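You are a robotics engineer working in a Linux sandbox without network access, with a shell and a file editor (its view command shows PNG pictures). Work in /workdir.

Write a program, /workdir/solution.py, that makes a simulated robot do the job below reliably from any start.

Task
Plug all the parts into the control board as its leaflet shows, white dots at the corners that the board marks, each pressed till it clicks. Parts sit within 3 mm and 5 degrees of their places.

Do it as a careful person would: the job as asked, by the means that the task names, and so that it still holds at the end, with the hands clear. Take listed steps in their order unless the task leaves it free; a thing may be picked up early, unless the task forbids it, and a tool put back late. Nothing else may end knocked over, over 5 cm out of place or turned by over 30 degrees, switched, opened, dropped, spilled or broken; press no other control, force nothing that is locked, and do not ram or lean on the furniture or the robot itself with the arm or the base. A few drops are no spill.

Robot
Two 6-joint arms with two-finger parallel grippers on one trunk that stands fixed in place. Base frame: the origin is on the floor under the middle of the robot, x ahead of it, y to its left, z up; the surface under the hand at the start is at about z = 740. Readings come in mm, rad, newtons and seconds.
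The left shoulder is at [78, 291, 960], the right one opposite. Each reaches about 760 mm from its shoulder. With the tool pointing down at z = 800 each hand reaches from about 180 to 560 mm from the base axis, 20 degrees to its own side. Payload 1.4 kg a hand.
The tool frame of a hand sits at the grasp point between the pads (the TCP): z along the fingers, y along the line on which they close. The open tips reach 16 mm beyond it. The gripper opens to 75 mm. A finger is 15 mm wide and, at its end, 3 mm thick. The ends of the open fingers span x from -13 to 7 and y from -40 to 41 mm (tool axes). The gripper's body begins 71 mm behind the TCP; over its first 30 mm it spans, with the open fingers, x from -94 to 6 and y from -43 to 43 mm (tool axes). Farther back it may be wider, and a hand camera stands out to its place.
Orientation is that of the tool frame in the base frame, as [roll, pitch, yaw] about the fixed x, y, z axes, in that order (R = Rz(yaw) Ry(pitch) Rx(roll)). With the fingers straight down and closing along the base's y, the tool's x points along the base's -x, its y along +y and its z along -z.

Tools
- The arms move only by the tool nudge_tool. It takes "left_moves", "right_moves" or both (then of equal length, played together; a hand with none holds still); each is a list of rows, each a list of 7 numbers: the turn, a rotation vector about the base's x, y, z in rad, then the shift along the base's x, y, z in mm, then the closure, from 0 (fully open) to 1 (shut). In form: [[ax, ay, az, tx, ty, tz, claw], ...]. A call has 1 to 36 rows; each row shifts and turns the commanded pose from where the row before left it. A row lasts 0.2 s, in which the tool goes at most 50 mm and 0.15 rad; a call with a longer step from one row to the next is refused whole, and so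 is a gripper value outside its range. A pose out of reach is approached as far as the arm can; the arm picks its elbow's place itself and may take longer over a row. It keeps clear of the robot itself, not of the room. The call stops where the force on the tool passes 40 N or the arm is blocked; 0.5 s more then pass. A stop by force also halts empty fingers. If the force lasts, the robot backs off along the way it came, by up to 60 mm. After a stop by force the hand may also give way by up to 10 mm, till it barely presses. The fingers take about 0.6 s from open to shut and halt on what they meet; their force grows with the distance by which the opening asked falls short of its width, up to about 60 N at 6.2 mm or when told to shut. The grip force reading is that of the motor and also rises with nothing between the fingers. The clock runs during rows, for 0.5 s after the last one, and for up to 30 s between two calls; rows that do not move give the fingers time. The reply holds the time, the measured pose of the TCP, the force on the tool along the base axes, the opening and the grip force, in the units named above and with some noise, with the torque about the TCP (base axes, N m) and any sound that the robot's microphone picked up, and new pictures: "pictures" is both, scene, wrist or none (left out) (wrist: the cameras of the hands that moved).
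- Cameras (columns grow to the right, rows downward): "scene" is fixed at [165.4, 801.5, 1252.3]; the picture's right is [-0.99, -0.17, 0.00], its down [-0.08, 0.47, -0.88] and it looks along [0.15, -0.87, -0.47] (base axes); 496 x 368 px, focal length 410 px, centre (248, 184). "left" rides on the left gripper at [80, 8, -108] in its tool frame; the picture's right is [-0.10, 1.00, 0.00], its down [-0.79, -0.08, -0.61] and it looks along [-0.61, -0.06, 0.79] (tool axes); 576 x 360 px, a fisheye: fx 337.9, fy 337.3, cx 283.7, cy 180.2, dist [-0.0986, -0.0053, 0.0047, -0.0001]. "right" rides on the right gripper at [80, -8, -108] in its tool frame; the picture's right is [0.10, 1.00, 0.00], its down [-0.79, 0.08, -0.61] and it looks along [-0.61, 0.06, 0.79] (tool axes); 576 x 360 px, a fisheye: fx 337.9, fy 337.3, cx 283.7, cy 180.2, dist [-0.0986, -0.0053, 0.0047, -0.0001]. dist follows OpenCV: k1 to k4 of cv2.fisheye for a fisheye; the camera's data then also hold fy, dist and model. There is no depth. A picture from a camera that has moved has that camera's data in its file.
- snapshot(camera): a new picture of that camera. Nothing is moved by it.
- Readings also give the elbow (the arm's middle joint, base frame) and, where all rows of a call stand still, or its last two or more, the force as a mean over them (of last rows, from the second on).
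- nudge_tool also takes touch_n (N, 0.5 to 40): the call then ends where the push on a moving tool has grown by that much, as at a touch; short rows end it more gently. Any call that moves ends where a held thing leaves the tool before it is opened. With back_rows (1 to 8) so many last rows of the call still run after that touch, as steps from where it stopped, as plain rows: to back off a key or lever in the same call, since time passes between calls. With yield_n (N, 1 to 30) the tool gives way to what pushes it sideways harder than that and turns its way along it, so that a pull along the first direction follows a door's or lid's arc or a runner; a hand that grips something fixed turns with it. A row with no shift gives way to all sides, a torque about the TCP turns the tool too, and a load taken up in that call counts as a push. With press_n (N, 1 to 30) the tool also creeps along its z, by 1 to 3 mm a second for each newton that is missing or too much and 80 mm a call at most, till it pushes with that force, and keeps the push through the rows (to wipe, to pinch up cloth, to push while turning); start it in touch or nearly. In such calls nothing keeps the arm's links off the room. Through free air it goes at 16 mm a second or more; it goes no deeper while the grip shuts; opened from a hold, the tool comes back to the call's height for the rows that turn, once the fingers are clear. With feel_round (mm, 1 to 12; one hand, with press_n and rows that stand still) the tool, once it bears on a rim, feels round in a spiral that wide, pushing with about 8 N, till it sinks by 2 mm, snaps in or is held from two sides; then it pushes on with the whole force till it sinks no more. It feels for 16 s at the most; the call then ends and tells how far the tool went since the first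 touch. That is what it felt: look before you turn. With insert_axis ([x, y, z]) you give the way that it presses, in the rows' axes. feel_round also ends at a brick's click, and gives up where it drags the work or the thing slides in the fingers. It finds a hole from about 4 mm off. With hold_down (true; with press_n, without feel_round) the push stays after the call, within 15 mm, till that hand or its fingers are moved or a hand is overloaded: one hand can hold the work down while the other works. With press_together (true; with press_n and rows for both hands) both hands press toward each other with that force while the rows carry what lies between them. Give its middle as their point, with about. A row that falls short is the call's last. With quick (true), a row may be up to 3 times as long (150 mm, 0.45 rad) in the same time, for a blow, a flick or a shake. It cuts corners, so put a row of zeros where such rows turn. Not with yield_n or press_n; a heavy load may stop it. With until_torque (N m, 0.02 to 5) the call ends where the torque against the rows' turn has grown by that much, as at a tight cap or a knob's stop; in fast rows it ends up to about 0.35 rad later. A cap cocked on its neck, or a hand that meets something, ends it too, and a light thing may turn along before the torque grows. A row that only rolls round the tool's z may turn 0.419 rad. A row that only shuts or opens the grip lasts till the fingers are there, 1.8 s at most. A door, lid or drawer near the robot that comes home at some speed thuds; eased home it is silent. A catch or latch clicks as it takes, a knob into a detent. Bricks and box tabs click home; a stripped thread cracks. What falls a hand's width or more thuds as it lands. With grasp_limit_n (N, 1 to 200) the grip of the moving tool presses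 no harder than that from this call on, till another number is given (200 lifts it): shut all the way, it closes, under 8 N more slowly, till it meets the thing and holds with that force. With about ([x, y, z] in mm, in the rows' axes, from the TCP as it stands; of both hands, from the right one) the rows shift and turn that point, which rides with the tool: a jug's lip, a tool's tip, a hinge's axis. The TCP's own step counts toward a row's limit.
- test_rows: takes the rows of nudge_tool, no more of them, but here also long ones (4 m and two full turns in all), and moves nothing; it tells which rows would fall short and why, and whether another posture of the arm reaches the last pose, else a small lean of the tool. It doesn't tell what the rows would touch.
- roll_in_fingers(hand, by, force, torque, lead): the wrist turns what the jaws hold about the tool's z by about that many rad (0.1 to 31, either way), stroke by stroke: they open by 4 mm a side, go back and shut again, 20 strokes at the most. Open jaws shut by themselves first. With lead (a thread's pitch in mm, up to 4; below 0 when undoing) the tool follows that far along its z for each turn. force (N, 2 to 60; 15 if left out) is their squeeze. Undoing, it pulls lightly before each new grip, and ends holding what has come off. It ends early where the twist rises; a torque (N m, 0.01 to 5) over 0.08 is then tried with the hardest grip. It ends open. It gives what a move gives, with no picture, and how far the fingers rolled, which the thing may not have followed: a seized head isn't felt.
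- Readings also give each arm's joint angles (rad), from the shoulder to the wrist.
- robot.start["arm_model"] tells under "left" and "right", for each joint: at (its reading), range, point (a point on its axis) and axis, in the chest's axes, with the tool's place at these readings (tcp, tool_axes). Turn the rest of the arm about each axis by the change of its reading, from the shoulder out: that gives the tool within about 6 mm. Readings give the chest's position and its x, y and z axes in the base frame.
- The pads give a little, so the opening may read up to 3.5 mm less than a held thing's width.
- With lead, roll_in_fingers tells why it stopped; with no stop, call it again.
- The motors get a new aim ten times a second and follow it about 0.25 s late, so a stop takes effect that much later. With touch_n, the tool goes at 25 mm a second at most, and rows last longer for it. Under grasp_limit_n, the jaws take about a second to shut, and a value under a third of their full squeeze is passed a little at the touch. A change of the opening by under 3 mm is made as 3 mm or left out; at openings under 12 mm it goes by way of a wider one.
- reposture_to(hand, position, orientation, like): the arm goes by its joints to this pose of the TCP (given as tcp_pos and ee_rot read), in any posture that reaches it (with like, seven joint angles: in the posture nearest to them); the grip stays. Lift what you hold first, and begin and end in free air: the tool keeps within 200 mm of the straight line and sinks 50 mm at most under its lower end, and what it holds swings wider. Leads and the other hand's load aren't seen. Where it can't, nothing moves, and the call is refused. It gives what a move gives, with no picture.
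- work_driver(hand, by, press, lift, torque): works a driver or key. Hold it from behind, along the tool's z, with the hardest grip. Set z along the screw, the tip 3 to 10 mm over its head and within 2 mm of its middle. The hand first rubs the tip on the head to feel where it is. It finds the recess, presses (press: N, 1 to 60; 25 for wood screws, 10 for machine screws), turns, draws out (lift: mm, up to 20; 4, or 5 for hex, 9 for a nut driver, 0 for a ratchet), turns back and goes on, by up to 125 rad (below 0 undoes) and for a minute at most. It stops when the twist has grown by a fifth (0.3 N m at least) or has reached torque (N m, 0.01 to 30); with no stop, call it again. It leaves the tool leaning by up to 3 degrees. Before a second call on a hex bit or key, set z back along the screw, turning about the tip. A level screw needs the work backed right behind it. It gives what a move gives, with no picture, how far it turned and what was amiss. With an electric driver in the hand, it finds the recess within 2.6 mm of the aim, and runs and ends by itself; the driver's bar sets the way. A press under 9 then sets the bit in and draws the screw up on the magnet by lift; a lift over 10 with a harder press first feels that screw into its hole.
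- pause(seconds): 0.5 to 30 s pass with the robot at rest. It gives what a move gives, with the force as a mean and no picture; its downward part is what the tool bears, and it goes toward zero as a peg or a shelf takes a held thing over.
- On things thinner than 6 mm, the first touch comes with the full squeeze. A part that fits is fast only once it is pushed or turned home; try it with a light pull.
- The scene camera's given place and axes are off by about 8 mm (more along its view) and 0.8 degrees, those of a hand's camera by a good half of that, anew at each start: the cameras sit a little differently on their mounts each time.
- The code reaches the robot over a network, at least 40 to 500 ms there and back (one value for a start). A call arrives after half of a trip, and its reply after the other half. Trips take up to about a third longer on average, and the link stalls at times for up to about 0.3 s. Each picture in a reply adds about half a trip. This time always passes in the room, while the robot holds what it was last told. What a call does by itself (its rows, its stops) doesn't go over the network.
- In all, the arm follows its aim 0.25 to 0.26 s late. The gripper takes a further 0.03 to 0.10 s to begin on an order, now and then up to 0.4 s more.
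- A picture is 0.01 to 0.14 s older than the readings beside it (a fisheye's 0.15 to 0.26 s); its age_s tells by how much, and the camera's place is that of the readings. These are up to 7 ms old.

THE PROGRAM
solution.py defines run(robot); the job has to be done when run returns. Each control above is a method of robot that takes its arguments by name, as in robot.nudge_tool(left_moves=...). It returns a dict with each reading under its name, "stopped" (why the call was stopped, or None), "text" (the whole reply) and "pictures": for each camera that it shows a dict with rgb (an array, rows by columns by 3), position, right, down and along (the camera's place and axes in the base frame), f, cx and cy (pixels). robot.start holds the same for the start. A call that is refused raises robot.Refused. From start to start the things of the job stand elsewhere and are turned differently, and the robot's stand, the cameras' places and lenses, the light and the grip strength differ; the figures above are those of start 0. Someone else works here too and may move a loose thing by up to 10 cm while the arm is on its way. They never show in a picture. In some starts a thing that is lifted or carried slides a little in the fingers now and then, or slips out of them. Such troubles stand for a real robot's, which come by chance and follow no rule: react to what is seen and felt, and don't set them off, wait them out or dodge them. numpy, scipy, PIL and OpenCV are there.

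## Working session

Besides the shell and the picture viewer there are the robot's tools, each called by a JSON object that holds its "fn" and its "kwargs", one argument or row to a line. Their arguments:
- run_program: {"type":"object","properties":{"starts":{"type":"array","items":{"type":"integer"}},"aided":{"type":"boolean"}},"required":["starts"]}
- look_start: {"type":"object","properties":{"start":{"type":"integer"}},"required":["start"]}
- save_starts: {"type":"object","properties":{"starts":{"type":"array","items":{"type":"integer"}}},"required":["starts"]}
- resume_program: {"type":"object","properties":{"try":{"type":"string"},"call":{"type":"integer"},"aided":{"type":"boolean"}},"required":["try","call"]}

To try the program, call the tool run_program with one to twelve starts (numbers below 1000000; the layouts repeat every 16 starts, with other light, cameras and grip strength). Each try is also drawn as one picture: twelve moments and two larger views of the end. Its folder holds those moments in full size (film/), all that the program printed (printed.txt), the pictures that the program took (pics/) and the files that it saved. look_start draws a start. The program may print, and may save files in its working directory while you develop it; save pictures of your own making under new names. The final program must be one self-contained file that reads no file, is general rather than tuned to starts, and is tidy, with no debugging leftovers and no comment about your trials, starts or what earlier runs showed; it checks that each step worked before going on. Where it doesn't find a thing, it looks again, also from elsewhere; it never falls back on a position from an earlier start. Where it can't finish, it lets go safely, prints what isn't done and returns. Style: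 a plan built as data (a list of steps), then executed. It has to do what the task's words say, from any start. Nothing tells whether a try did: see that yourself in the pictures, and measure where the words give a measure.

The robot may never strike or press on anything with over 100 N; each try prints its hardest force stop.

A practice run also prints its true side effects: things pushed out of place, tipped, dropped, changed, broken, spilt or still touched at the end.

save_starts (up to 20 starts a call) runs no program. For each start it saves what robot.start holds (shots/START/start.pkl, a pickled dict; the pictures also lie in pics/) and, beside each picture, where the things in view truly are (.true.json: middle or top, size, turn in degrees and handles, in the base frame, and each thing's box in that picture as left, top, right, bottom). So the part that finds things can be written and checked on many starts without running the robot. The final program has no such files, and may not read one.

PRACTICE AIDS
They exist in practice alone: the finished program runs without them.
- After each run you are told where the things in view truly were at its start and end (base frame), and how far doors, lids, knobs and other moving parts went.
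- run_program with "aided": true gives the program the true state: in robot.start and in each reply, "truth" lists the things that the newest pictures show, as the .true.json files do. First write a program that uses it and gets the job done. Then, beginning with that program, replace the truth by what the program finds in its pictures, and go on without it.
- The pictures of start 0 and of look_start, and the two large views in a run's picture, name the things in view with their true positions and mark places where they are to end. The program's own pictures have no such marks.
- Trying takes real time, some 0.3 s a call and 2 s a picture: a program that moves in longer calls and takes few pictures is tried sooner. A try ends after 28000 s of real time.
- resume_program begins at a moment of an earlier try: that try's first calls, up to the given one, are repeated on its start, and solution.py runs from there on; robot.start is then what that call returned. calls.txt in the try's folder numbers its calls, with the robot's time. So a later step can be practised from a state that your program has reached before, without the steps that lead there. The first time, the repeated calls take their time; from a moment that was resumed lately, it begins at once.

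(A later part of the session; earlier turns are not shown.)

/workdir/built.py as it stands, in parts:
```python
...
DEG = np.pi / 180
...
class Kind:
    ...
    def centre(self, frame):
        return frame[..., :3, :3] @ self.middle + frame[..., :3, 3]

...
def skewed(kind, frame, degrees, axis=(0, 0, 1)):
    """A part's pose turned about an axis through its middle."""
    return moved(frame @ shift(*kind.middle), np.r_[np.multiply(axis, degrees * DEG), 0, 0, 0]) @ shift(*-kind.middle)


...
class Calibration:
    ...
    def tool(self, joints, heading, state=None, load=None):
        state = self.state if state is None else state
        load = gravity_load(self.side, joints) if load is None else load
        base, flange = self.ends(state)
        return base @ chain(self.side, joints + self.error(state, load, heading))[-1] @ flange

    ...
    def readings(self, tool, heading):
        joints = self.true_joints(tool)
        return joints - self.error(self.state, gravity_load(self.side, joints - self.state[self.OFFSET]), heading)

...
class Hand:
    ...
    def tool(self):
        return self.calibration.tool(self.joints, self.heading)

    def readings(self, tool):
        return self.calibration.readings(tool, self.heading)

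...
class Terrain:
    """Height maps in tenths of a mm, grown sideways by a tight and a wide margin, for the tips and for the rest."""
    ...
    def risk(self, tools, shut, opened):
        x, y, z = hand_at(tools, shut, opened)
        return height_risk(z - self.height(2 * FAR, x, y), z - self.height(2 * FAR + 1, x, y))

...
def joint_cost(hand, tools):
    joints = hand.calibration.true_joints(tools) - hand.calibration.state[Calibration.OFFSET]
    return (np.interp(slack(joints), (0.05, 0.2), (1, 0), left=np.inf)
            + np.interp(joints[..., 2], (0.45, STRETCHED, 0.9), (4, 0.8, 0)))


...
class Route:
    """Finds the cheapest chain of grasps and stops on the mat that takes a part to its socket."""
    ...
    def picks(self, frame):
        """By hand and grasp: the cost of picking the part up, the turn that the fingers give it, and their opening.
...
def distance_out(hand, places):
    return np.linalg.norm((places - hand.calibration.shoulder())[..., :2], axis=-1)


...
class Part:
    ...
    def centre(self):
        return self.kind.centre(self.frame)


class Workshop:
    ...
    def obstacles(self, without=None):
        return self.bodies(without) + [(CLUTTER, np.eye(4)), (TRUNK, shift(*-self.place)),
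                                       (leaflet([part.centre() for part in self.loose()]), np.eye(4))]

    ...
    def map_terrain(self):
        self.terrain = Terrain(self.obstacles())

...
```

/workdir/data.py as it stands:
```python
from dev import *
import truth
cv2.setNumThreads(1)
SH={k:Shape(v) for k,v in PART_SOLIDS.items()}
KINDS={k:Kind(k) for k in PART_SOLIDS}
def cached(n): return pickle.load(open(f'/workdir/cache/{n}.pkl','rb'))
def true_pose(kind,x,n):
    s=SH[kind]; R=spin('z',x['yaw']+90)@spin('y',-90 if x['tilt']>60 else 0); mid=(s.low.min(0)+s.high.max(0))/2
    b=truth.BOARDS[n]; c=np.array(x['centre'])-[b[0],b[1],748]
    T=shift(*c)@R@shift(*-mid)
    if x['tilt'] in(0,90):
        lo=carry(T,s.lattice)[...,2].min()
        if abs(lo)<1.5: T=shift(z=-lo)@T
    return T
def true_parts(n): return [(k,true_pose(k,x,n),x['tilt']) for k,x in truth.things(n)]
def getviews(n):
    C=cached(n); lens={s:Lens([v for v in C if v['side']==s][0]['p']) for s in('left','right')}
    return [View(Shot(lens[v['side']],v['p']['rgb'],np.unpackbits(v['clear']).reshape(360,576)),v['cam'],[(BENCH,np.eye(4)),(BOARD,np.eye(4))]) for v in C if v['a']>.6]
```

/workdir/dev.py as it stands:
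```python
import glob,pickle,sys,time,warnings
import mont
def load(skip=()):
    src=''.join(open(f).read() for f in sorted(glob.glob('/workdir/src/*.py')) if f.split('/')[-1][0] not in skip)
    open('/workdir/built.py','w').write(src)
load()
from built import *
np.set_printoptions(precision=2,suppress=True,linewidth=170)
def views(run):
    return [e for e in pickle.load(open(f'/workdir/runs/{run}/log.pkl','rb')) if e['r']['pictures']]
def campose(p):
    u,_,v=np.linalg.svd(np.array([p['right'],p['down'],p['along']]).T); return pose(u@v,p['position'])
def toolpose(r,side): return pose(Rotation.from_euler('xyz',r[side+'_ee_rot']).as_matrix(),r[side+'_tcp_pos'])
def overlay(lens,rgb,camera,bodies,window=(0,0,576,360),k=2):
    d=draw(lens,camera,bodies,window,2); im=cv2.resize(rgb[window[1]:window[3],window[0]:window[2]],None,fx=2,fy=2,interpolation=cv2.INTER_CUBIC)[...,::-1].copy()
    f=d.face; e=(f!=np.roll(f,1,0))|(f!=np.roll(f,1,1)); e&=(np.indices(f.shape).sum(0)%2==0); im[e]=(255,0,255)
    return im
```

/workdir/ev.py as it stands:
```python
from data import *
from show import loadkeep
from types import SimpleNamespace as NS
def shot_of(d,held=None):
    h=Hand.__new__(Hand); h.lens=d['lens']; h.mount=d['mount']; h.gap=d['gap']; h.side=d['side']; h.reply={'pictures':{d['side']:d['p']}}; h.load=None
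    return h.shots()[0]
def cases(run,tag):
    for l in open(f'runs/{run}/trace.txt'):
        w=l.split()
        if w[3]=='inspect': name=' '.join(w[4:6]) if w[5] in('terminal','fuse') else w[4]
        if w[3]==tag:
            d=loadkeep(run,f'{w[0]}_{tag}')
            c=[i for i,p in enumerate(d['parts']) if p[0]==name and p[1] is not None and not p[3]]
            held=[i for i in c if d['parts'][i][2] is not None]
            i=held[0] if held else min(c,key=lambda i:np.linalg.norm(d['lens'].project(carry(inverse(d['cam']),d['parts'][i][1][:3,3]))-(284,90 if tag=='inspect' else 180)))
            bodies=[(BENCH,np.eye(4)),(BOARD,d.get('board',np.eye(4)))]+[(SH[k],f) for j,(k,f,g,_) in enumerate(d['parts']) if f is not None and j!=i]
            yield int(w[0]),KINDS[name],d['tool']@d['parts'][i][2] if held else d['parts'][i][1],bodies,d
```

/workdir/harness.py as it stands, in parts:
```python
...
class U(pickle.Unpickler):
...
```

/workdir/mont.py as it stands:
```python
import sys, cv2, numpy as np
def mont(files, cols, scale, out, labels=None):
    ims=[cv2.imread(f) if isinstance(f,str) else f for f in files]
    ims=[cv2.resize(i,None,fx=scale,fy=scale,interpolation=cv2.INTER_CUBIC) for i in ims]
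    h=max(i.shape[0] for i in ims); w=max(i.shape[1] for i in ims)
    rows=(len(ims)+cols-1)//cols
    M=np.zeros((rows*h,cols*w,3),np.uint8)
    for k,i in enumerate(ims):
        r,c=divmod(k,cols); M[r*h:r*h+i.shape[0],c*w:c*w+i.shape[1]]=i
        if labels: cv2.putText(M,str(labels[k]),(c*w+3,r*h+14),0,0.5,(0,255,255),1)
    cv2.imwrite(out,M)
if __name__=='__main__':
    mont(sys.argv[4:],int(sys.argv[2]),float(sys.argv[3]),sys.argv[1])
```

```bash
cd /workdir; cat src/a_head.py src/b_shapes.py src/c_model.py src/f_kin.py src/z_dev.py harness.py solution.py full_solution.py
```

```text
"""Plugs the fifteen loose parts into the control board in the order of its leaflet.

Lengths are in mm. Poses are 4 x 4 matrices. The bench frame has its origin on the blue mat under
the middle of the board, x away from the robot, y to its left and z up.
"""
import functools
import itertools
from collections import namedtuple

import cv2
import numpy as np
from scipy.ndimage import map_coordinates
from scipy.optimize import least_squares, linear_sum_assignment
from scipy.spatial import ConvexHull
from scipy.spatial.transform import Rotation

DEG = np.pi / 180


# ---------------------------------------------------------------- poses

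def turn(vector):
    return cv2.Rodrigues(np.array(vector, float))[0]


def turn_vector(rotation):
    return Rotation.from_matrix(rotation).as_rotvec()


def pose(rotation=None, place=(0, 0, 0)):
    result = np.eye(4)
    if rotation is not None:
        result[:3, :3] = rotation
    result[:3, 3] = place
    return result


def shift(x=0.0, y=0.0, z=0.0):
    return pose(None, (x, y, z))


def spin(axis, degrees):
    return pose(turn(np.eye(3)["xyz".index(axis)] * degrees * DEG))


def inverse(frame):
    return pose(frame[:3, :3].T, -frame[:3, :3].T @ frame[:3, 3])


def carry(frame, points):
    return np.asarray(points, float) @ frame[:3, :3].T + frame[:3, 3]


def moved(frame, twist):
    """The frame turned about its own origin and shifted, both along the outer axes."""
    return pose(turn(twist[:3]) @ frame[:3, :3], frame[:3, 3] + twist[3:])


def twist_between(start, end):
    return np.r_[turn_vector(end[:3, :3] @ start[:3, :3].T), end[:3, 3] - start[:3, 3]]


def apart(a, b):
    """Distance in mm and angle in degrees between two poses."""
    twist = twist_between(a, b)
    return np.linalg.norm(twist[3:]), np.linalg.norm(twist[:3]) / DEG


# ---------------------------------------------------------------- shapes

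Solid = namedtuple("Solid", "material x y z form", defaults=[None])


class Shape:
    """A rigid set of solids. Their form is None for a box, "round" for an upright cylinder, or a hull."""

    def __init__(self, solids):
        solids = [Solid(*solid) for solid in solids]
        self.materials = np.array([MATERIALS.index(s.material) for s in solids])
        self.low, self.high = np.array([(s.x, s.y, s.z) for s in solids], float).transpose(2, 0, 1)
        self.forms = [s.form for s in solids]
        steps = np.array(list(itertools.product((0, 0.5, 1), repeat=3)))
        self.lattice = self.low[:, None] + steps * (self.high - self.low)[:, None]


def hull(material, corners):
    planes = np.unique(ConvexHull(corners).equations.round(5), axis=0)
    return material, *zip(np.min(corners, 0), np.max(corners, 0)), planes.astype(np.float32)


def box(material, x, y, size_x, size_y, bottom, top):
    return material, (x - size_x / 2, x + size_x / 2), (y - size_y / 2, y + size_y / 2), (bottom, top)


def cylinder(material, x, y, diameter, bottom, top):
    return box(material, x, y, diameter, diameter, bottom, top) + ("round",)


def walls(material, x, y, size_x, size_y, thickness, bottom, top):
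    """Four walls round an opening of the given size."""
    return [solid for side in (-1, 1) for solid in (
        box(material, x + side * (size_x + thickness) / 2, y, thickness, size_y + 2 * thickness, bottom, top),
        box(material, x, y + side * (size_y + thickness) / 2, size_x, thickness, bottom, top))]


PALETTE = dict(void=(120, 120, 120), table=(200, 188, 172), cutting=(61, 95, 76), mat=(82, 110, 145),
               wood=(185, 130, 75), plate=(69, 70, 74), pcb=(49, 101, 70), black=(52, 51, 53),
               white=(230, 230, 230), print=(150, 172, 150), green=(60, 155, 81), orange=(238, 133, 50),
               grey=(112, 113, 117), metal=(170, 170, 170), yellow=(235, 195, 50), red=(215, 53, 46),
               blue=(32, 72, 165), azure=(56, 90, 168), navy=(60, 66, 78))
MATERIALS = list(PALETTE)
COLOURS = np.array(list(PALETTE.values()), float)

# ---------------------------------------------------------------- the bench

TABLE, BOARD_TOP, RIM = -8.0, 17.6, 8.0
MAT = (-180.4, 159.5), (-299.5, 301)
Socket = namedtuple("Socket", "x y size_x size_y material dotted print_width")
SOCKETS = {
    "CPU": Socket(-44, -36, 18.2, 44.2, "black", True, 11),
    "DRV A": Socket(4, 16, 16.2, 22.3, "black", True, 17),
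    "DRV B": Socket(4, -20, 16.2, 22.3, "black", True, 17),
    "5 V": Socket(4, -56, 21.1, 15.1, "black", True, 8),
    "RX": Socket(4, -90, 13.2, 21.1, "black", True, 7.5),
    "K1": Socket(4, 88, 13.2, 20.4, "black", False, 7),
    "K2": Socket(4, 52, 13.2, 20.4, "black", False, 7),
    "SENSORS": Socket(46, -70, 9.5, 32.1, "grey", True, 24),
    "POWER": Socket(46, -8, 9.5, 24.4, "orange", True, 20),
    "MOTOR B": Socket(46, 46, 9.5, 17.0, "green", True, 22),
    "MOTOR A": Socket(46, 88, 9.5, 17.0, "green", True, 22),
    "50 A": Socket(-44, 12, 4.7, 26.6, "white", False, 11),
    "40 A": Socket(-44, 50, 4.7, 26.6, "white", False, 11),
    "30 A": Socket(-44, 88, 4.7, 26.6, "white", False, 11),
}
SHAFT = (-44, -88)
HOLDERS = [(110, 216, 18.2, 44.6), (45, 165.7, 15.3, 21.6), (45, 246, 13.4, 21.3), (-25.2, 165.7, 16.4, 22.5),
           (-25.2, 246, 16.4, 22.5), (-95.3, 165.7, 20.6, 13.4), (-95.3, 246, 13.5, 20.4),
           (110, -209.3, 9, 31.5), (40, -169.6, 9, 16.3), (40, -249.3, 9, 16.3), (-27.6, -169.6, 9, 23.8),
           (-94.6, -174.7, 4.5, 26.6), (-94.6, -254.4, 4.5, 26.6), (-150, -174.7, 4.5, 26.6)]


def board_solids():
    solids = [box("plate", 0, 0, 152, 232, 0, 7.8), box("black", 0, 0, 132, 212, 7.8, BOARD_TOP - 2),
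              box("pcb", 0, 0, 140, 220, BOARD_TOP - 2, BOARD_TOP),
              box("print", 63, 20, 3.5, 61, BOARD_TOP, BOARD_TOP + 0.05),
              box("metal", *SHAFT, 12.7, 12.7, BOARD_TOP, BOARD_TOP + 7),
              cylinder("metal", *SHAFT, 5.8, BOARD_TOP, BOARD_TOP + 22)]
    for s in SOCKETS.values():
        solids += walls(s.material, s.x, s.y, s.size_x, s.size_y, 2, BOARD_TOP, BOARD_TOP + RIM)
        solids.append(box("print", s.x - s.size_x / 2 - 5.7, s.y, 3.8, s.print_width, BOARD_TOP, BOARD_TOP + 0.05))
        if s.dotted:
            solids.append(cylinder("white", s.x - s.size_x / 2 - 3.7, s.y + s.size_y / 2 + 4.2, 5,
                                   BOARD_TOP, BOARD_TOP + 0.1))
    return solids


BOARD = Shape(board_solids())
BENCH = Shape([("table", (-217, 330), (-560, 560), (-38, TABLE - 0.6)),
               ("cutting", (-200.6, 169.8), (-308.6, 310), (TABLE - 0.6, TABLE + 0.4)),
               ("wood", *MAT, (TABLE, -1.6)), ("mat", (-178.5, 157.7), (-297, 298.5), (-1.6, 0))]
              + [wall for holder in HOLDERS for wall in walls("black", *holder, 7, 0, 7.9)])

# Where a part sits on the board, and how far above that it first touches.
Seat = namedtuple("Seat", "frame mouth")
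SEATS = {label: Seat(shift(s.x, s.y, BOARD_TOP), RIM) for label, s in SOCKETS.items()}
SEATS["shaft"] = Seat(shift(*SHAFT, BOARD_TOP + 11.5), 10.5)


# ---------------------------------------------------------------- the parts
# A part's frame has its origin under the middle of its plug, and the bench's axes once it is plugged in.

def dot(x, y, height):
    return cylinder("white", x, y, 4.2, height, height + 0.3)


def fuse(colour):
    return [box("metal", 0, 0, 3.5, 25.4, 0, 10.7), box(colour, 0, 0, 3.7, 7.6, 0.8, 10.7),
            box(colour, 0, 0, 8.9, 29, 10.7, 30), box("metal", 0, 0, 4.6, 7, 30, 30.05)]


def terminal(colour, ways):
    length, places = 7.62 * ways, 7.62 * (np.arange(ways) - (ways - 1) / 2)
    return ([box(colour, 0, 0, 8, length, 0, 8.3), box(colour, 2.9, 0, 15, length, 8.3, 22.2),
             dot(-1, length / 2 - 2.4, 22.2)]
            + [box("black", 10.4, y, 0.2, 3.6, 11.7, 16.1) for y in places]
            + [cylinder("metal", 5.5, y, 4.2, 22.2, 22.3) for y in places])


PART_SOLIDS = {
    "processor": [box("black", 0, 0, 17, 43, 0, 13.6), box("azure", 0, 0, 19, 45, 13.6, 15.2),
                  box("metal", 0, 18.3, 8.8, 8, 15.2, 18.8), box("black", 0, -4.9, 8.4, 8.4, 15.2, 16.2),
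                  box("wood", 0, -15.8, 3.2, 3.9, 15.2, 16.8), box("metal", 2.5, 5.7, 3, 4.4, 15.2, 16.4),
                  dot(-4.4, 11.5, 15.2)],
    "driver": [box("black", 0, 0, 15, 21, 0, 8.5), box("red", 0, 0, 17, 23, 8.5, 10.1),
               box("blue", 0, -3.1, 13.5, 14.3, 10.1, 12.1), box("black", 3.6, 8, 5, 5, 10.1, 13.6),
               cylinder("wood", 3.6, 8, 2.8, 13.6, 13.9), dot(-4.6, 8, 10.1)]
              + [box("blue", 0, -3.1 + 3.3 * fin, 13.5, 1.1, 12.1, 22) for fin in range(-2, 3)],
    "regulator": [box("black", 0, 0, 20, 14, 0, 8.4), box("pcb", 0, 0, 22, 16, 8.4, 10),
                  box("grey", 4.6, 0, 11.5, 11.5, 10, 18), cylinder("metal", -6.2, -3, 7.5, 10, 19),
                  dot(-6.1, 4.9, 10)],
    "receiver": [box("black", 0, 0, 12, 20, 0, 8.3), box("navy", 0, 0, 30, 20, 8.3, 20),
                 box("yellow", 4.3, 0, 17.8, 16.9, 20, 20.1), dot(-12.1, 7.5, 20)],
    "relay": [box("black", 0, 0, 12, 19, 0, 8.6), box("yellow", 0, 0, 15.6, 22.7, 8.6, 30.7)],
    "grey terminal": terminal("grey", 4), "orange terminal": terminal("orange", 3),
    "green terminal": terminal("green", 2),
    "red fuse": fuse("red"), "orange fuse": fuse("orange"), "green fuse": fuse("green"),
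    "knob": [cylinder("black", 0, 0, 20, 0, 16), cylinder("metal", 0, 0, 15, 16, 16.3)],
}

# Each part and its socket, in the leaflet's order.
LEAFLET = [("processor", "CPU"), ("driver", "DRV A"), ("driver", "DRV B"), ("regulator", "5 V"), ("receiver", "RX"),
           ("relay", "K1"), ("relay", "K2"), ("grey terminal", "SENSORS"), ("orange terminal", "POWER"),
           ("green terminal", "MOTOR A"), ("green terminal", "MOTOR B"), ("red fuse", "50 A"),
           ("orange fuse", "40 A"), ("green fuse", "30 A"), ("knob", "shaft")]


# ---------------------------------------------------------------- the arm's joints

JOINT_LOW = np.array([-2.58, -1.53, 0.35, -1.53, -1.53, -2.05])
JOINT_HIGH = np.array([2.58, 2.05, 3.05, 1.53, 1.53, 2.05])
JOINT_AXES = np.array([(0, 0, 1), (0, 1, 0), (0, 1, 0), (0, 1, 0), (-1, 0, 0), (0, 0, 1)], float)
JOINT_TURNS = np.pad(np.cross(np.eye(3), JOINT_AXES[:, None]), ((0, 0), (0, 1), (0, 1)))
JOINT_STEPS = np.array([(0, 0, 0), (20, 0, 0), (0, 0, 264), (-60, 0, 245), (0, 0, 74), (0, 0, 0)], float)
STRETCHED = 0.7  # An arm whose elbow is straighter than this may sway for a while after a long move.
STIFFNESS = np.array([80, 80, 80, 10, 10, 10.0])
WRIST_TO_TOOL = np.array([44, 0, 166.3])
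SHOULDER = {"left": np.array([60, 300, 960.0]), "right": np.array([60, -300, 960.0])}
SIDE = {"left": 1, "right": -1}


def attitude(yaw, pitch):
    """Fingers down, leaned outward by the pitch and turned by the yaw."""
    return spin("z", yaw) @ spin("y", 180 - pitch)


def joints_for(side, tools):
    """Joint angles for tool poses in the base frame (one or a stack), elbow up; out of range where out of reach."""
    axes = tools[..., :3, :3]
    x, y, z = np.moveaxis(tools[..., :3, 3] - axes @ WRIST_TO_TOOL - SHOULDER[side], -1, 0)
    swing = np.arctan2(y, x)
    cos, sin = np.cos(swing)[..., None], np.sin(swing)[..., None]
    outward = cos * axes[..., 0, :] + sin * axes[..., 1, :]
    across = cos * axes[..., 1, :] - sin * axes[..., 0, :]
    pitch = np.arctan2(outward[..., 2], axes[..., 2, 2]) % (2 * np.pi)
    reach, height = np.hypot(x, y) - 20 - 74 * np.sin(pitch), z - 74 * np.cos(pitch)
    upper, fore = 264, np.hypot(60, 245)
    bend = (reach ** 2 + height ** 2 - upper ** 2 - fore ** 2) / (2 * upper * fore)
    bend = np.arccos(bend.clip(-1, 1))
    shoulder = np.arctan2(reach, height) - np.arctan2(fore * np.sin(bend), upper + fore * np.cos(bend))
    elbow = bend + np.arctan2(60, 245)
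    return np.stack([swing, shoulder, elbow, pitch - shoulder - elbow, np.arcsin(across[..., 2].clip(-1, 1)),
                     np.arctan2(across[..., 0], across[..., 1])], -1)


def slack(joints):
    """How far the tightest joint is from its end, in rad."""
    return np.minimum(joints - JOINT_LOW, JOINT_HIGH - joints).min(-1)


def chain(side, joints):
    """The frames of the six links and of the tool, for one set of joint angles or a stack."""
    frames, frame = [], pose(None, SHOULDER[side])
    for step, turning, angle in zip(JOINT_STEPS, JOINT_TURNS, np.transpose(joints)[..., None, None]):
        frame = frame @ (pose(None, step) + np.sin(angle) * turning + (1 - np.cos(angle)) * (turning @ turning))
        frames.append(frame)
    return frames + [frame @ pose(None, WRIST_TO_TOOL)]


def jacobian(side, joints, point):
    """How the tool turns and how a point of its frame moves with each joint, a column to each."""
    *links, tool = chain(side, joints)
    place = (tool[..., :3, :3] @ point[..., None])[..., 0] + tool[..., :3, 3]
    axes = np.array([link[..., :3, :3] @ axis for link, axis in zip(links, JOINT_AXES)])
    return np.moveaxis(np.concatenate([axes, np.cross(axes, place - np.array(links)[..., :3, 3])], -1), 0, -1)


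def deflection(side, joints, point, force):
    """How far the command must lead the soft joints for a point of the tool frame to press down with the force."""
    return -force * jacobian(side, joints, point)[..., 5, :] / 1000 / STIFFNESS
def trace(*a): pass  # dev
def keep(*a): pass  # dev
def checkpoint(*a): pass  # dev
def resumed(shop, left): return shop, left  # dev
"""dev harness: logs calls, traces, checkpoints"""
import sys; sys.path.insert(0,'/workdir')
import os,pickle,time,copyreg,io
import built
from built import *
cv2.setNumThreads(1)
def fmt(x):
    if isinstance(x,(float,np.floating)): return f'{x:.2f}'
    if isinstance(x,(np.ndarray,tuple,list)): return '['+' '.join(fmt(v) for v in x)+']'
    return str(x)
class Log:
    def __init__(s,robot,n=0): s.robot=robot; s.start=robot.start; s.Refused=robot.Refused; s.n=n; s.t=0; s.last=robot.start; s.f=open('trace.txt','w'); s.c=open('replies.txt','w'); s.p=open('calls.pkl','wb'); pickle.dump(('start',{},{a:b for a,b in robot.start.items() if a not in('pictures','text')}),s.p)
    def __getattr__(s,name):
        def f(**k):
            r=getattr(s.robot,name)(**k); s.n+=1; s.t=r.get('time_s',s.t); s.last=r
            s.c.write(f"#{s.n} {name} { {a:(len(b) if 'moves' in a else b) for a,b in k.items()} }\n{r['text']}\n"); s.c.flush()
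            pickle.dump((name,k,{a:b for a,b in r.items() if a not in('pictures','text')}),s.p); s.p.flush()
            if r.get('stopped'): trace('STOPPED',r['stopped'])
            return r
        return f
R=None
def trace(*a): R.f.write(f'{R.n} {R.t:.0f}s c{time.process_time():.0f} '+' '.join(map(fmt,a))+'\n'); R.f.flush()
def keep(tag,hand,W,extra=None):
    if tag=='look' and not KEEP_LOOK: return
    p=hand.reply['pictures'].get(hand.side)
    if not p: return
    d=dict(extra=extra,cal=hand.calibration.bench_place(),tag=tag,n=R.n,side=hand.side,p=dict(p,rgb=cv2.imencode('.png',p['rgb'])[1]),tool=hand.tool(),mount=hand.mount,gap=hand.gap,place=W.place,truth=hand.reply.get('truth'),joints=hand.joints,
        board=W.board,parts=[(q.kind.name,q.frame if q.seat is None else W.board@q.seat,q.grip,q.seat is not None) for q in W.parts])
    os.makedirs('keep',exist_ok=True); pickle.dump(d,open(f'keep/{R.n:04d}_{tag}.pkl','wb'))
KEEP_LOOK=False
built.trace=trace; built.keep=keep
class P(pickle.Pickler):
    def persistent_id(s,o):
        if isinstance(o,Log): return 'robot'
        if o is R.Refused: return 'refused'
        if isinstance(o,Kind): return 'k'+o.name
        if isinstance(o,Terrain): return 'terrain'
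        if isinstance(o,np.ndarray) and o.size>40000: return 'big'
KINDS={}
class U(pickle.Unpickler):
    def persistent_load(s,i):
        if i=='robot': return R
        if i[0]=='k':
            if i not in KINDS: KINDS[i]=Kind(i[1:])
            return KINDS[i]
def checkpoint(W,extra=None):
    os.makedirs('ck',exist_ok=True); P(open(f'ck/{R.n}.pkl','wb')).dump((W,extra)); trace('CHECKPOINT')
built.checkpoint=checkpoint
def begin(robot,n=0):
    global R; R=Log(robot,n); return R
def restore(robot,run,n):
    begin(robot,n); W,extra=U(open(f'/workdir/runs/{run}/ck/{n}.pkl','rb')).load()
    for h in W.hands: h.lens.grids={}
    W.refusal=robot.Refused; W.map_terrain(); return W,extra
TW=np.repeat([DEG,1],3)
import traceback,resource
def go():
    try: built.run(R)
    except Exception: trace('CRASH',traceback.format_exc()); print('crash')
    print('cpu',int(time.process_time()),'MB',resource.getrusage(0).ru_maxrss//1024)
def whole(robot): begin(robot); go()
def resume(robot,run,n,count=99):
    W,left=restore(robot,run,n); built.Workshop.__init__=lambda *a:None; built.resumed=lambda *a:(W,PLAN[-left:][:count]); go()
import sys; sys.path.insert(0,"/workdir")
from harness import *
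import built
def run(robot):
    del built.PLAN[3:]; whole(robot)
import sys; sys.path.insert(0,"/workdir")
from harness import *
def run(robot): whole(robot)
```

```bash
cd /workdir; ls runs/031_start43 runs/031_start43/keep; cat runs/031_start43/trace.txt | tail -40 | cut -c1-220; echo ------; cat runs/031_start38/trace.txt | tail -50 | cut -c1-220
```

```text
runs/031_start43:
calls.pkl
calls.txt
ck
film
film.png
keep
pics
printed.txt
replies.txt
solution.py
trace.txt

runs/031_start43/keep:
0021_inspect.pkl
0022_rake.pkl
18 78s c17 look right 0.74 [2.41 0.19] [0.09 0.21 1.13]
18 78s c17 travel right 7 0.00
19 82s c17 miss r False 3 [0.30 -0.17 0.08 0.06 0.47 -0.17] [32.47 13.27 -17.60 3.68 0.07 3.07]
19 82s c18 look right 0.80 [1.28 0.16] [-0.01 0.25 0.52]
19 82s c18 travel right 16 0.00
20 89s c18 miss r False 2 [-0.16 0.11 -0.29 -0.01 0.19 -0.20] [-53.96 -80.73 58.59 -45.26 -9.52 54.68]
20 89s c44 found processor [0.38 [77.90 280.48 10.11] [0.02 0.01 1.00]]
20 89s c44 found driver [0.28 [-103.49 312.31 6.70] [-0.17 0.98 0.03]]
20 89s c44 found driver [0.28 [138.66 238.81 8.54] [1.00 0.02 0.05]]
20 89s c44 found regulator [0.24 [-202.33 29.79 0.19] [-0.03 -0.99 0.15]]
20 89s c44 found receiver [0.46 [112.18 69.66 10.61] [0.02 -0.00 1.00]]
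20 89s c44 found relay [0.61 [2.73 274.09 8.31] [1.00 -0.03 -0.03]]
20 89s c44 found relay [0.59 [-138.01 -53.20 7.32] [1.00 -0.00 0.00]]
20 89s c44 found grey terminal [0.65 [-133.45 -213.21 7.48] [1.00 0.01 -0.03]]
20 89s c44 found orange terminal [0.48 [173.60 -275.59 2.90] [0.92 0.05 -0.39]]
20 89s c44 found green terminal [0.57 [-130.13 106.09 7.39] [1.00 -0.00 -0.02]]
20 89s c44 found green terminal [0.52 [-146.34 -126.17 7.56] [1.00 -0.04 0.03]]
20 89s c44 found red fuse [0.41 [-170.12 -227.08 4.46] [1.00 -0.01 0.02]]
20 89s c44 found orange fuse [0.64 [-70.36 -172.42 4.54] [1.00 0.00 0.01]]
20 89s c44 found green fuse [0.68 [107.46 -148.83 4.77] [-1.00 0.01 0.02]]
20 89s c44 found knob [0.32 [-191.16 241.00 3.36] [0.44 -0.06 0.89]]
20 89s c44 DONE find the board and the parts
20 89s c44 CHECKPOINT
20 89s c49 travel right 23 17.68
21 125s c49 miss r False 3 [-0.03 -0.31 0.86 -0.12 0.02 0.06] [31.38 122.43 -98.82 10.64 -23.02 34.22]
21 125s c50 look right 0.70 [1.59 0.78] [-0.01 0.28 0.45]
21 125s c51 inspect orange terminal 0.37 0.71 [2.56 6.46] False
21 125s c52 RAKE orange terminal right [175.90 -276.35 2.06] [-60.00 0.00 4.54] -5.98 [10.13 70.07 58.30 12.05 -7.11 -78.67] [198.12 -276.70 -0.04]
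21 125s c52 travel right 21 49.49
22 134s c52 miss r False 3 [0.02 0.15 -0.58 0.41 0.13 0.14] [-1.30 -0.41 7.18 -10.91 20.61 -114.56]
22 134s c53 look right 0.81 [2.17 0.54] [-0.01 0.28 0.45]
23 136s c53 miss r False 2 [0.12 -0.16 -0.24 0.30 -0.08 0.38] [-0.39 3.06 -0.38 -2.30 0.22 -0.62]
24 138s c53 miss r True 2 [0.03 -0.25 0.10 -0.34 0.17 0.02] [0.00 1.73 0.00 -1.62 -0.28 -0.29]
24 138s c53 raking [1.56 1.78 2.65]
25 143s c53 raked [1.46 -2.40 -1.74] [3.40 -0.10 -1.20]
26 144s c53 miss r True 0 [-0.11 0.51 -0.17 -0.32 -0.09 -0.07] [-0.04 -4.74 -0.10 4.84 0.02 -0.03]
26 144s c53 DONE bring forward the parts that lie behind the board
26 144s c53 CHECKPOINT
26 144s c53 travel right 20 0.00
27 150s c53 miss r False 3 [0.00 -0.16 0.24 -1.07 0.01 -0.21] [-30.29 -108.78 63.82 15.10 2.46 80.67]
------
69 310s c92 look right 0.77 [1.44 0.23] [-0.11 -0.46 1.12]
69 310s c92 inspect red fuse 0.49 0.85 [1.42 2.54] True
69 310s c95 RAKE red fuse right [128.41 -21.47 4.45] [-30.64 -25.71 0.00] -3.37 [25.78 69.52 58.21 14.30 8.03 -102.96] [146.78 -7.52 4.50]
69 310s c95 travel right 20 19.73
70 319s c95 miss r False 3 [-0.25 -0.09 0.30 -0.15 -0.32 0.16] [0.89 0.07 7.94 -8.23 11.28 -104.44]
70 319s c95 look right 0.73 [3.16 0.88] [-0.37 -0.31 1.47]
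71 322s c95 miss r False 2 [0.02 -0.56 0.16 -0.78 -0.24 0.04] [-0.02 2.97 -0.25 -2.37 1.11 -0.28]
72 323s c95 miss r True 2 [-0.02 -0.31 -0.06 -0.55 0.01 0.03] [0.00 1.91 0.00 -0.93 0.25 0.00]
72 323s c95 raking [2.99 1.03 5.34]
73 327s c95 raked [4.18 2.88 2.22] [3.50 2.70 0.50]
74 329s c95 miss r True 0 [0.06 0.31 0.03 -0.64 0.02 -0.07] [-0.02 -4.50 -0.15 4.65 0.01 -0.01]
74 329s c98 travel right 17 0.30
75 337s c98 miss r False 3 [0.10 -0.04 0.11 -0.39 0.24 -0.05] [-3.82 5.89 -25.11 27.47 1.33 86.24]
75 337s c98 look right 0.78 [1.41 0.19] [-0.17 -0.82 0.99]
75 337s c99 inspect red fuse 0.58 0.84 [0.62 6.54] True
75 337s c101 RAKE red fuse right [101.75 -43.71 4.45] [-6.08 -34.47 0.00] -0.26 [15.31 70.72 55.09 21.28 21.43 60.05] [106.44 -23.01 4.50]
75 337s c101 travel right 15 27.15
76 345s c101 miss r False 3 [0.02 0.23 -0.34 0.35 -0.01 -0.16] [-5.68 4.32 2.20 -7.56 10.86 78.19]
76 345s c101 look right 0.78 [1.95 0.35] [0.13 -0.68 0.07]
77 347s c101 miss r False 2 [0.07 0.15 -0.52 0.40 0.17 -0.19] [-0.01 2.42 0.59 -3.33 -0.29 0.41]
78 349s c102 miss r True 2 [0.06 -0.19 -0.05 -0.03 0.39 -0.00] [0.00 1.43 0.00 -1.23 -0.50 0.00]
78 349s c102 raking [0.07 1.79 2.73]
79 353s c102 raked [1.34 4.48 3.57] [4.90 2.20 0.30]
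80 354s c102 miss r True 0 [-0.00 0.53 -0.63 0.25 0.21 -0.00] [-0.01 -4.08 -0.38 4.46 0.01 -0.01]
80 354s c104 travel right 10 1.29
81 360s c104 miss r False 3 [0.02 0.58 -0.20 -0.23 0.02 0.12] [9.76 0.20 -13.89 18.86 -31.38 -49.30]
81 360s c104 look right 0.79 [1.09 0.04] [-0.01 -0.31 0.28]
81 360s c105 inspect red fuse 0.60 0.88 [1.71 1.07] True
81 360s c106 PLAN red fuse right False 13.50 y 40.00 40.00 8 [13.82 0.00 11.27] [95.37 -73.21 4.45]
81 360s c106 travel right 8 18.14
82 366s c106 miss r False 3 [-0.12 -1.18 2.10 -0.83 0.05 -0.27] [5.34 4.12 -5.16 4.55 -25.72 37.02]
82 366s c107 look right 0.79 [0.95 0.14] [0.08 -0.41 0.76]
82 366s c107 hover 0.37 0.84 [-0.00 0.00 0.05 -0.03 0.07 -0.01]
83 369s c107 miss r False 2 [-0.03 -0.05 0.13 0.17 -0.21 0.10] [0.14 3.80 0.82 -4.84 0.08 0.41]
83 369s c107 down [0.29 -1.40 0.16]
84 371s c107 closed 27.80 29.00
84 371s c107 look right 0.72 [1.09 0.09] [-0.05 0.11 1.16]
84 371s c108 held True 0.65 0.84 [0.02 -0.15 -0.08 2.99 -0.11 0.04]
85 374s c108 miss r True 0 [-0.12 0.10 0.77 -1.02 0.04 -0.08] [-0.02 -2.67 -2.73 5.39 0.01 -0.02]
85 374s c108 travel right 13 35.36
86 378s c108 miss r False 3 [-0.08 -0.05 0.13 -0.23 -0.07 0.10] [10.29 -36.21 68.55 -13.20 -7.59 31.70]
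86 378s c108 look right 0.81 [1.95 0.29] [0.18 -0.66 1.64]
86 378s c109 grip 0 [0.78 0.78 0.79] [189.26 185.98 182.82 189.26] 0.00 [-0.40 -0.00 -0.20 -0.10 -0.30] [-0.70 -0.30 0.10 -0.50 -0.60] [-0.50 0.20 -1.10 0.60 -0.10]
87 382s c109 miss r True 2 [-0.15 -0.45 0.05 0.64 -0.02 -0.15] [-0.14 4.09 0.74 -4.97 0.35 0.19]
87 382s c109 put [-0.32 0.15 0.20 -1.19 -0.77 0.09]
89 385s c109 miss r True 0 [-0.06 0.08 -0.09 -0.41 -0.04 -0.19] [-0.03 -5.11 -1.61 6.67 0.00 -0.04]
89 385s c109 DONE bring forward the parts that lie behind the board
89 385s c109 CHECKPOINT
89 385s c109 travel right 17 0.00
90 390s c109 miss r False 3 [-0.51 -0.13 0.09 -0.28 0.58 -0.27] [-56.52 -87.13 38.22 -15.09 34.82 -75.54]
```

```bash
cd /workdir; cat sh2.py; ls runs/031_start43/pics runs/031_start43/film; grep -n "orange terminal" -A8 runs/031_start38/trace.txt | grep -v miss | cut -c1-200 | head -60; tail -30 runs/031_start43/printed.txt | cut -c1-200
```

```text
from ev import *
import sys,mont
from dev import overlay
A=[];B=[];L=[]
for a in sys.argv[2:]:
    run,m=a.split(':')
    for n,kind,frame,bodies,d in cases(run,sys.argv[1]):
        if n!=int(m): continue
        u=np.clip(d['lens'].project(carry(inverse(d['cam']),kind.centre(frame))).astype(int),40,[536,320]); w=(u[0]-40,u[1]-40,u[0]+40,u[1]+40); rgb=d['p']['rgb']
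        B.append(np.ascontiguousarray(overlay(d['lens'],rgb,d['cam'],bodies+[(kind.shape,frame)],w)[::-1,::-1]))
        A.append(np.ascontiguousarray(cv2.resize((255*(rgb[w[1]:w[3],w[0]:w[2],::-1]/255)**.7).astype(np.uint8),None,fx=2,fy=2,interpolation=cv2.INTER_CUBIC)[::-1,::-1])); L.append(a[-6:])
mont.mont(A+B,len(A),1.4,'v/a.png',L*2)
runs/031_start43/film:
00_0s.png
01_7s.png
02_23s.png
03_28s.png
04_43s.png
05_51s.png
06_69s.png
07_78s.png
08_125s.png
09_134s.png
10_150s.png
11_150s.png

runs/031_start43/pics:
000_left.json
000_left.png
000_right.json
000_right.png
000_scene.json
000_scene.png
001_right.json
001_right.png
002_right.json
002_right.png
004_left.json
004_left.png
005_left.json
005_left.png
007_left.json
007_left.png
008_left.json
008_left.png
010_left.json
010_left.png
012_left.json
012_left.png
013_left.json
013_left.png
015_left.json
015_left.png
016_left.json
016_left.png
020_right.json
020_right.png
021_right.json
021_right.png
023_right.json
023_right.png
024_right.json
024_right.png
026_right.json
026_right.png
027_right.json
027_right.png
029_right.json
029_right.png
032_right.json
032_right.png
034_right.json
034_right.png
59:20 91s c47 found orange terminal [0.40 [175.72 -244.83 -0.64] [-0.99 0.03 -0.16]]
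60-20 91s c47 found green terminal [0.46 [141.06 74.41 7.57] [1.00 0.00 -0.04]]
61-20 91s c47 found green terminal [0.57 [-14.02 -237.89 8.19] [1.00 0.01 -0.03]]
62-20 91s c47 found red fuse [0.63 [129.53 -21.38 3.59] [-1.00 -0.01 0.04]]
63-20 91s c47 found orange fuse [0.44 [-195.83 -242.32 0.02] [0.97 0.24 0.01]]
64-20 91s c47 found green fuse [0.69 [55.30 -288.72 3.60] [-1.00 -0.02 0.01]]
65-20 91s c47 found knob [0.61 [67.01 134.64 8.46] [-0.00 -0.04 1.00]]
66-20 91s c47 DONE find the board and the parts
67-20 91s c47 CHECKPOINT
--
71:21 127s c52 inspect orange terminal 0.31 0.56 [1.99 175.03] True
72-21 127s c52 travel right 2 0.00
74-22 130s c53 look right 0.71 [1.48 0.33] [0.00 0.40 0.60]
75:22 130s c54 inspect orange terminal 0.37 0.75 [4.18 178.33] False
76-22 130s c54 travel right 2 0.00
78-23 134s c54 look right 0.69 [0.65 0.23] [0.00 0.40 0.60]
79:23 134s c56 inspect orange terminal 0.38 0.76 [0.27 1.96] False
80:23 134s c57 RAKE orange terminal right [176.93 -244.92 2.19] [-51.96 -30.00 5.00] -4.73 [6.25 65.54 76.94 -11.25 6.13 -98.07] [196.57 -233.18 -0.50]
81-23 134s c57 travel right 19 41.51
83-24 144s c58 look right 0.72 [5.57 2.25] [0.00 0.40 0.60]
86-26 148s c58 raking [2.04 0.50 4.94]
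87-27 153s c58 raked [1.70 2.07 -0.74] [2.70 1.10 -0.80]
--
92:29 162s c60 inspect orange terminal 0.33 0.67 [30.64 162.98] False
93-29 162s c60 travel right 3 0.00
95-30 165s c61 look right 0.76 [0.52 0.22] [-0.21 0.02 -0.02]
96:30 165s c63 inspect orange terminal 0.41 0.76 [27.64 179.16] False
97-30 165s c63 travel right 3 0.00
99-31 170s c63 look right 0.72 [0.53 0.15] [-0.18 -0.05 0.30]
100:31 170s c64 inspect orange terminal 0.39 0.75 [7.54 9.80] False
101:31 170s c66 RAKE orange terminal right [170.60 -249.31 4.16] [-56.38 -20.52 2.94] -5.20 [7.84 71.21 52.61 22.51 -2.79 -89.70] [190.79 -241.59 1.56]
102-31 170s c66 travel right 16 102.41
104-32 179s c67 look right 0.78 [2.04 0.97] [-0.19 -0.07 0.29]
107-34 184s c67 raking [1.65 -0.38 4.04]
108-35 188s c67 raked [0.69 4.44 -3.13] [3.70 0.90 -0.20]
--
113:37 197s c71 inspect orange terminal 0.29 0.63 [45.49 171.74] False
114-37 197s c71 travel right 5 0.00
116-38 201s c71 look right 0.75 [0.68 0.27] [0.01 -0.24 -0.29]
117:38 201s c73 inspect orange terminal 0.26 0.68 [15.83 136.41] False
118-38 201s c73 travel right 4 0.00
120-39 206s c74 look right 0.74 [0.32 0.33] [-0.05 -0.48 -0.23]
121:39 206s c76 inspect orange terminal 0.26 0.65 [6.14 3.20] False
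122:39 206s c78 PLAN orange terminal right False 12.15 y 39.97 -25.00 0 [21.44 0.00 16.56] [174.05 -244.19 -1.08]
123-39 206s c78 travel right 3 24.72
125-40 213s c78 look right 0.71 [1.35 0.52] [-0.09 -0.58 -0.25]
126-40 213s c78 hover 0.21 0.74 [0.44 1.98 0.68 -0.46 0.09 -0.39]
128-41 216s c78 down [-3.11 3.65 -2.17]
130-42 218s c78 down [-1.46 2.11 -0.64]
All parts have clicked home.
cpu 52 MB 437
```

```bash
cd /workdir; python3 - <<'E'
import cv2,numpy as np,mont,glob
ims=[];L=[]
for r in ('031_start43','031_start38'):
    fs=sorted(glob.glob(f'runs/{r}/pics/*_right.png'))
    print([f[-13:-10] for f in fs])
import pickle
for r,ks in (('031_start43',['0021_inspect','0022_rake']),('031_start38',['0023_inspect','0024_rake','0031_inspect','0039_inspect'])):
    for k in ks:
        d=pickle.load(open(f'runs/{r}/keep/{k}.pkl','rb')); ims.append(cv2.imdecode(d['p']['rgb'],1)[::-1,::-1,::-1].copy()); L.append(r[-2:]+k)
mont.mont(ims,3,0.9,'v/a.png',L)
E
```

```text
['000', '001', '002', '020', '021', '023', '024', '026', '027', '029', '032', '034']
['000', '004', '005', '019', '020', '022', '024', '025', '027', '028', '032', '034', '035', '037', '044', '046', '047', '048', '055', '056', '058', '059', '065', '069', '095', '096', '102', '104', '110', '111', '113', '116']
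```

View /workdir/v/a.png

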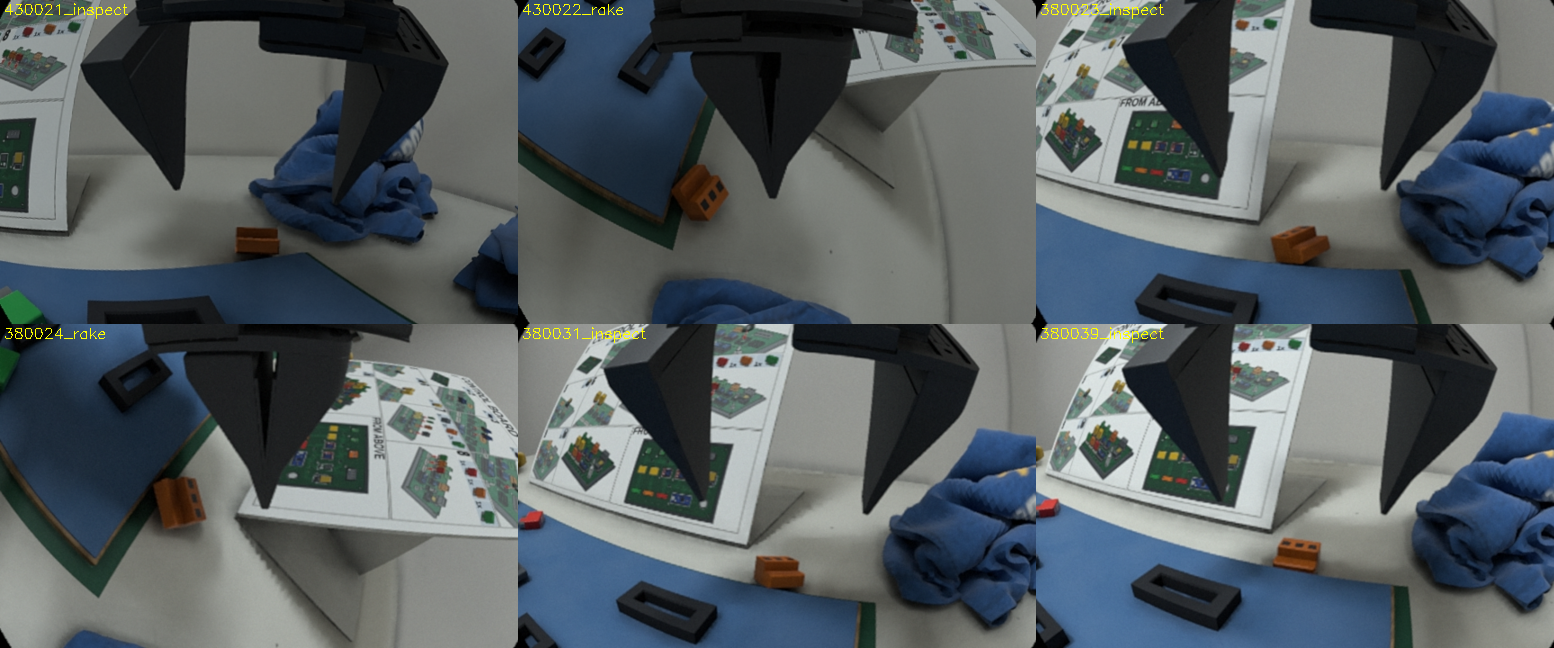

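```bash
cd /workdir; cat t28.py; cat > t30.py <<'E'
import dev,harness,pickle,sys
from harness import *
class Rb:
    start={}; Refused=Exception
def load(run,n):
    harness.R=Rb
    W,left=U(open(f'/workdir/runs/{run}/ck/{n}.pkl','rb')).load(); W.map_terrain(); return W
if __name__=='__main__':
  for run,k in (('031_start43','0021_inspect'),('031_start38','0023_inspect'),('031_start38','0031_inspect'),('031_start38','0039_inspect')):
    W=load(run,20); d=pickle.load(open(f'runs/{run}/keep/{k}.pkl','rb'))
    part=[p for p in W.parts if p.kind.name=='orange terminal'][0]; part.frame=[f for n,f,g,s in d['parts'] if n=='orange terminal'][0]
    r=Route(part.kind,W.hands,Terrain(W.obstacles(part)))
    c,sk,op=r.picks(part.frame); print(run,part.centre(),distance_out(W.hands[1],part.centre()),part.frame[:3,:3].round(2).tolist())
    n=len(r.grasps.cost)
    for i in np.argsort(c)[:6]:
        t=skewed(part.kind,part.frame,sk[i])@r.grasps.tool[i%n]; h=W.hands[i//n]
        print('  ',c[i].round(2),sk[i],r.grasps.cost[i%n].round(2),'pitch',(np.arccos(-t[2,2])/DEG).round(),(h.readings(t)/DEG).round(),r.terrain.risk(t[None],r.grasps.width[[i%n]],op[[i]]),joint_cost(h,t[None]))
E
python3 t30.py
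```

```text
from data import *
from types import SimpleNamespace as NS
for n in (3,6,7,10,11):
    place=np.r_[truth.BOARDS[n],748.]; hands=[NS(side=s,calibration=Calibration(s,place)) for s in('left','right')]
    F=[[k,T] for k,T,_ in true_parts(n)]; loose=[KINDS[k].centre(T) for k,T in F]; print(n)
    out=lambda p:min(distance_out(h,KINDS[p[0]].centre(p[1])) for h in hands)
    for i,p in enumerate(sorted(F,key=out)):
        K=KINDS[p[0]]
        if out(p)<600: continue
        ter=Terrain([(BENCH,np.eye(4)),(BOARD,np.eye(4)),(CLUTTER,np.eye(4)),(leaflet(loose),np.eye(4)),(TRUNK,shift(*-place))]+[(KINDS[q[0]].shape,q[1]) for q in F if q is not p])
        for k in range(4):
            R=Route(K,hands,ter); c=R.picks(p[1])[0].min(); line=f'  {p[0]} {K.centre(p[1]).round()} d{out(p):.0f} pick {c:.1f}'
            if c<1.8: print(line); break
            t=time.time(); S=list(strokes(hands,ter,carry(p[1],K.points)))
            if not S: print(line,'no stroke'); break
            s=min(S,key=lambda s:s.cost); j=s.hand.calibration.true_joints(s.tool)/DEG
            print(line,'->',len(S),s.hand.side,s.way.round(),f'cost {s.cost:.1f} pitch {np.arccos(-s.tool[2,2])/DEG:.0f} j',j.round(),'tip z',carry(s.tool,RAKE)[2].round(1),f'{time.time()-t:.1f}s')
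            p[1]=shift(*s.way[:2])@p[1]
            if laid_flat(K,p[1]) is None: p[1]=K.resting(spin('z',np.arctan2(-p[1][0,1],p[1][1,1])/DEG)@RESTS['back'],*K.centre(p[1])[:2],0)
        p[1]=shift(-900,0)@p[1]
031_start43 [ 175.9  -276.35    2.06] 635.0475693865407 [[0.31, -0.34, 0.89], [-0.11, -0.94, -0.32], [0.94, -0.0, -0.33]]
   3.59 16 0.8 pitch 41.0 [ 6. 68. 56. 17. -6. 11.] [0.49] [0.]
   4.34 16 1.02 pitch 36.0 [ 6. 74. 40. 31. -5. 11.] [0.] [0.8]
   5.03 8 0.26 pitch 46.0 [  7.  68.  59.  10. -13.  17.] [2.73] [0.]
   5.16 16 0.81 pitch 46.0 [ 6. 64. 66.  5. -7. 10.] [2.06] [0.]
   7.81 16 0.54 pitch 36.0 [ 5. 78. 32. 35. -5. 11.] [1.] [2.55]
   9.05 16 0.56 pitch 36.0 [ 5. 80. 29. 37. -5. 11.] [1.] [3.49]
031_start38 [ 176.93 -244.92    2.19] 640.4361882297438 [[0.22, 0.83, 0.52], [0.29, -0.56, 0.77], [0.93, -0.02, -0.36]]
   7.32 -40 0.26 pitch 44.0 [  1.  70.  54.  15.  10. -11.] [1.82] [0.]
   inf 0 1.49 pitch 137.0 [ -6. 116.  14. 201.  32. 168.] [inf] [inf]
   inf 0 1.83 pitch 137.0 [ -6. 117.  14. 200.  32. 168.] [inf] [inf]
   inf 0 1.86 pitch 137.0 [ -6. 117.  14. 200.  32. 167.] [inf] [inf]
   inf 0 1.08 pitch 137.0 [ -6. 117.  14. 200.  32. 168.] [inf] [inf]
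   inf 0 2.55 pitch 137.0 [ -6. 117.  14. 200.  32. 167.] [inf] [inf]
031_start38 [ 170.6  -249.31    4.16] 633.8925452441642 [[0.27, 0.59, 0.76], [0.01, -0.79, 0.61], [0.96, -0.16, -0.22]]
   3.9 -24 1.02 pitch 43.0 [-1. 68. 55. 19. 15. -6.] [0.] [0.]
   4.06 -24 0.54 pitch 43.0 [-1. 71. 50. 21. 15. -6.] [0.] [0.1]
   4.2 -24 0.56 pitch 43.0 [-1. 72. 48. 22. 14. -6.] [0.] [0.2]
   4.26 -24 1.68 pitch 43.0 [-1. 71. 48. 23. 15. -6.] [0.] [0.24]
   5.47 -24 1.05 pitch 38.0 [-1. 75. 39. 33. 14. -7.] [0.] [1.05]
   5.54 40 1.75 pitch 47.0 [  9.  71.  52.  17. -24.   5.] [0.04] [0.]
031_start38 [ 174.05 -244.19   -1.08] 637.6007772296431 [[-0.91, 0.01, 0.42], [-0.0, -1.0, 0.02], [0.42, 0.02, 0.91]]
   1.09 0 1.18 pitch 40.0 [ 4. 69. 54. 19. -4.  1.] [1.09] [0.]
   2.52 0 1.32 pitch 45.0 [ 5. 65. 65.  7. -5.  1.] [2.52] [0.]
   inf 0 1.49 pitch 108.0 [ -9. 110.  14. 170.  31.  94.] [inf] [inf]
   inf 0 1.83 pitch 108.0 [ -8. 110.  14. 170.  31.  94.] [inf] [inf]
   inf 0 1.86 pitch 108.0 [ -8. 110.  14. 170.  32.  93.] [inf] [inf]
   inf 0 1.08 pitch 108.0 [ -8. 110.  14. 170.  31.  94.] [inf] [inf]
```

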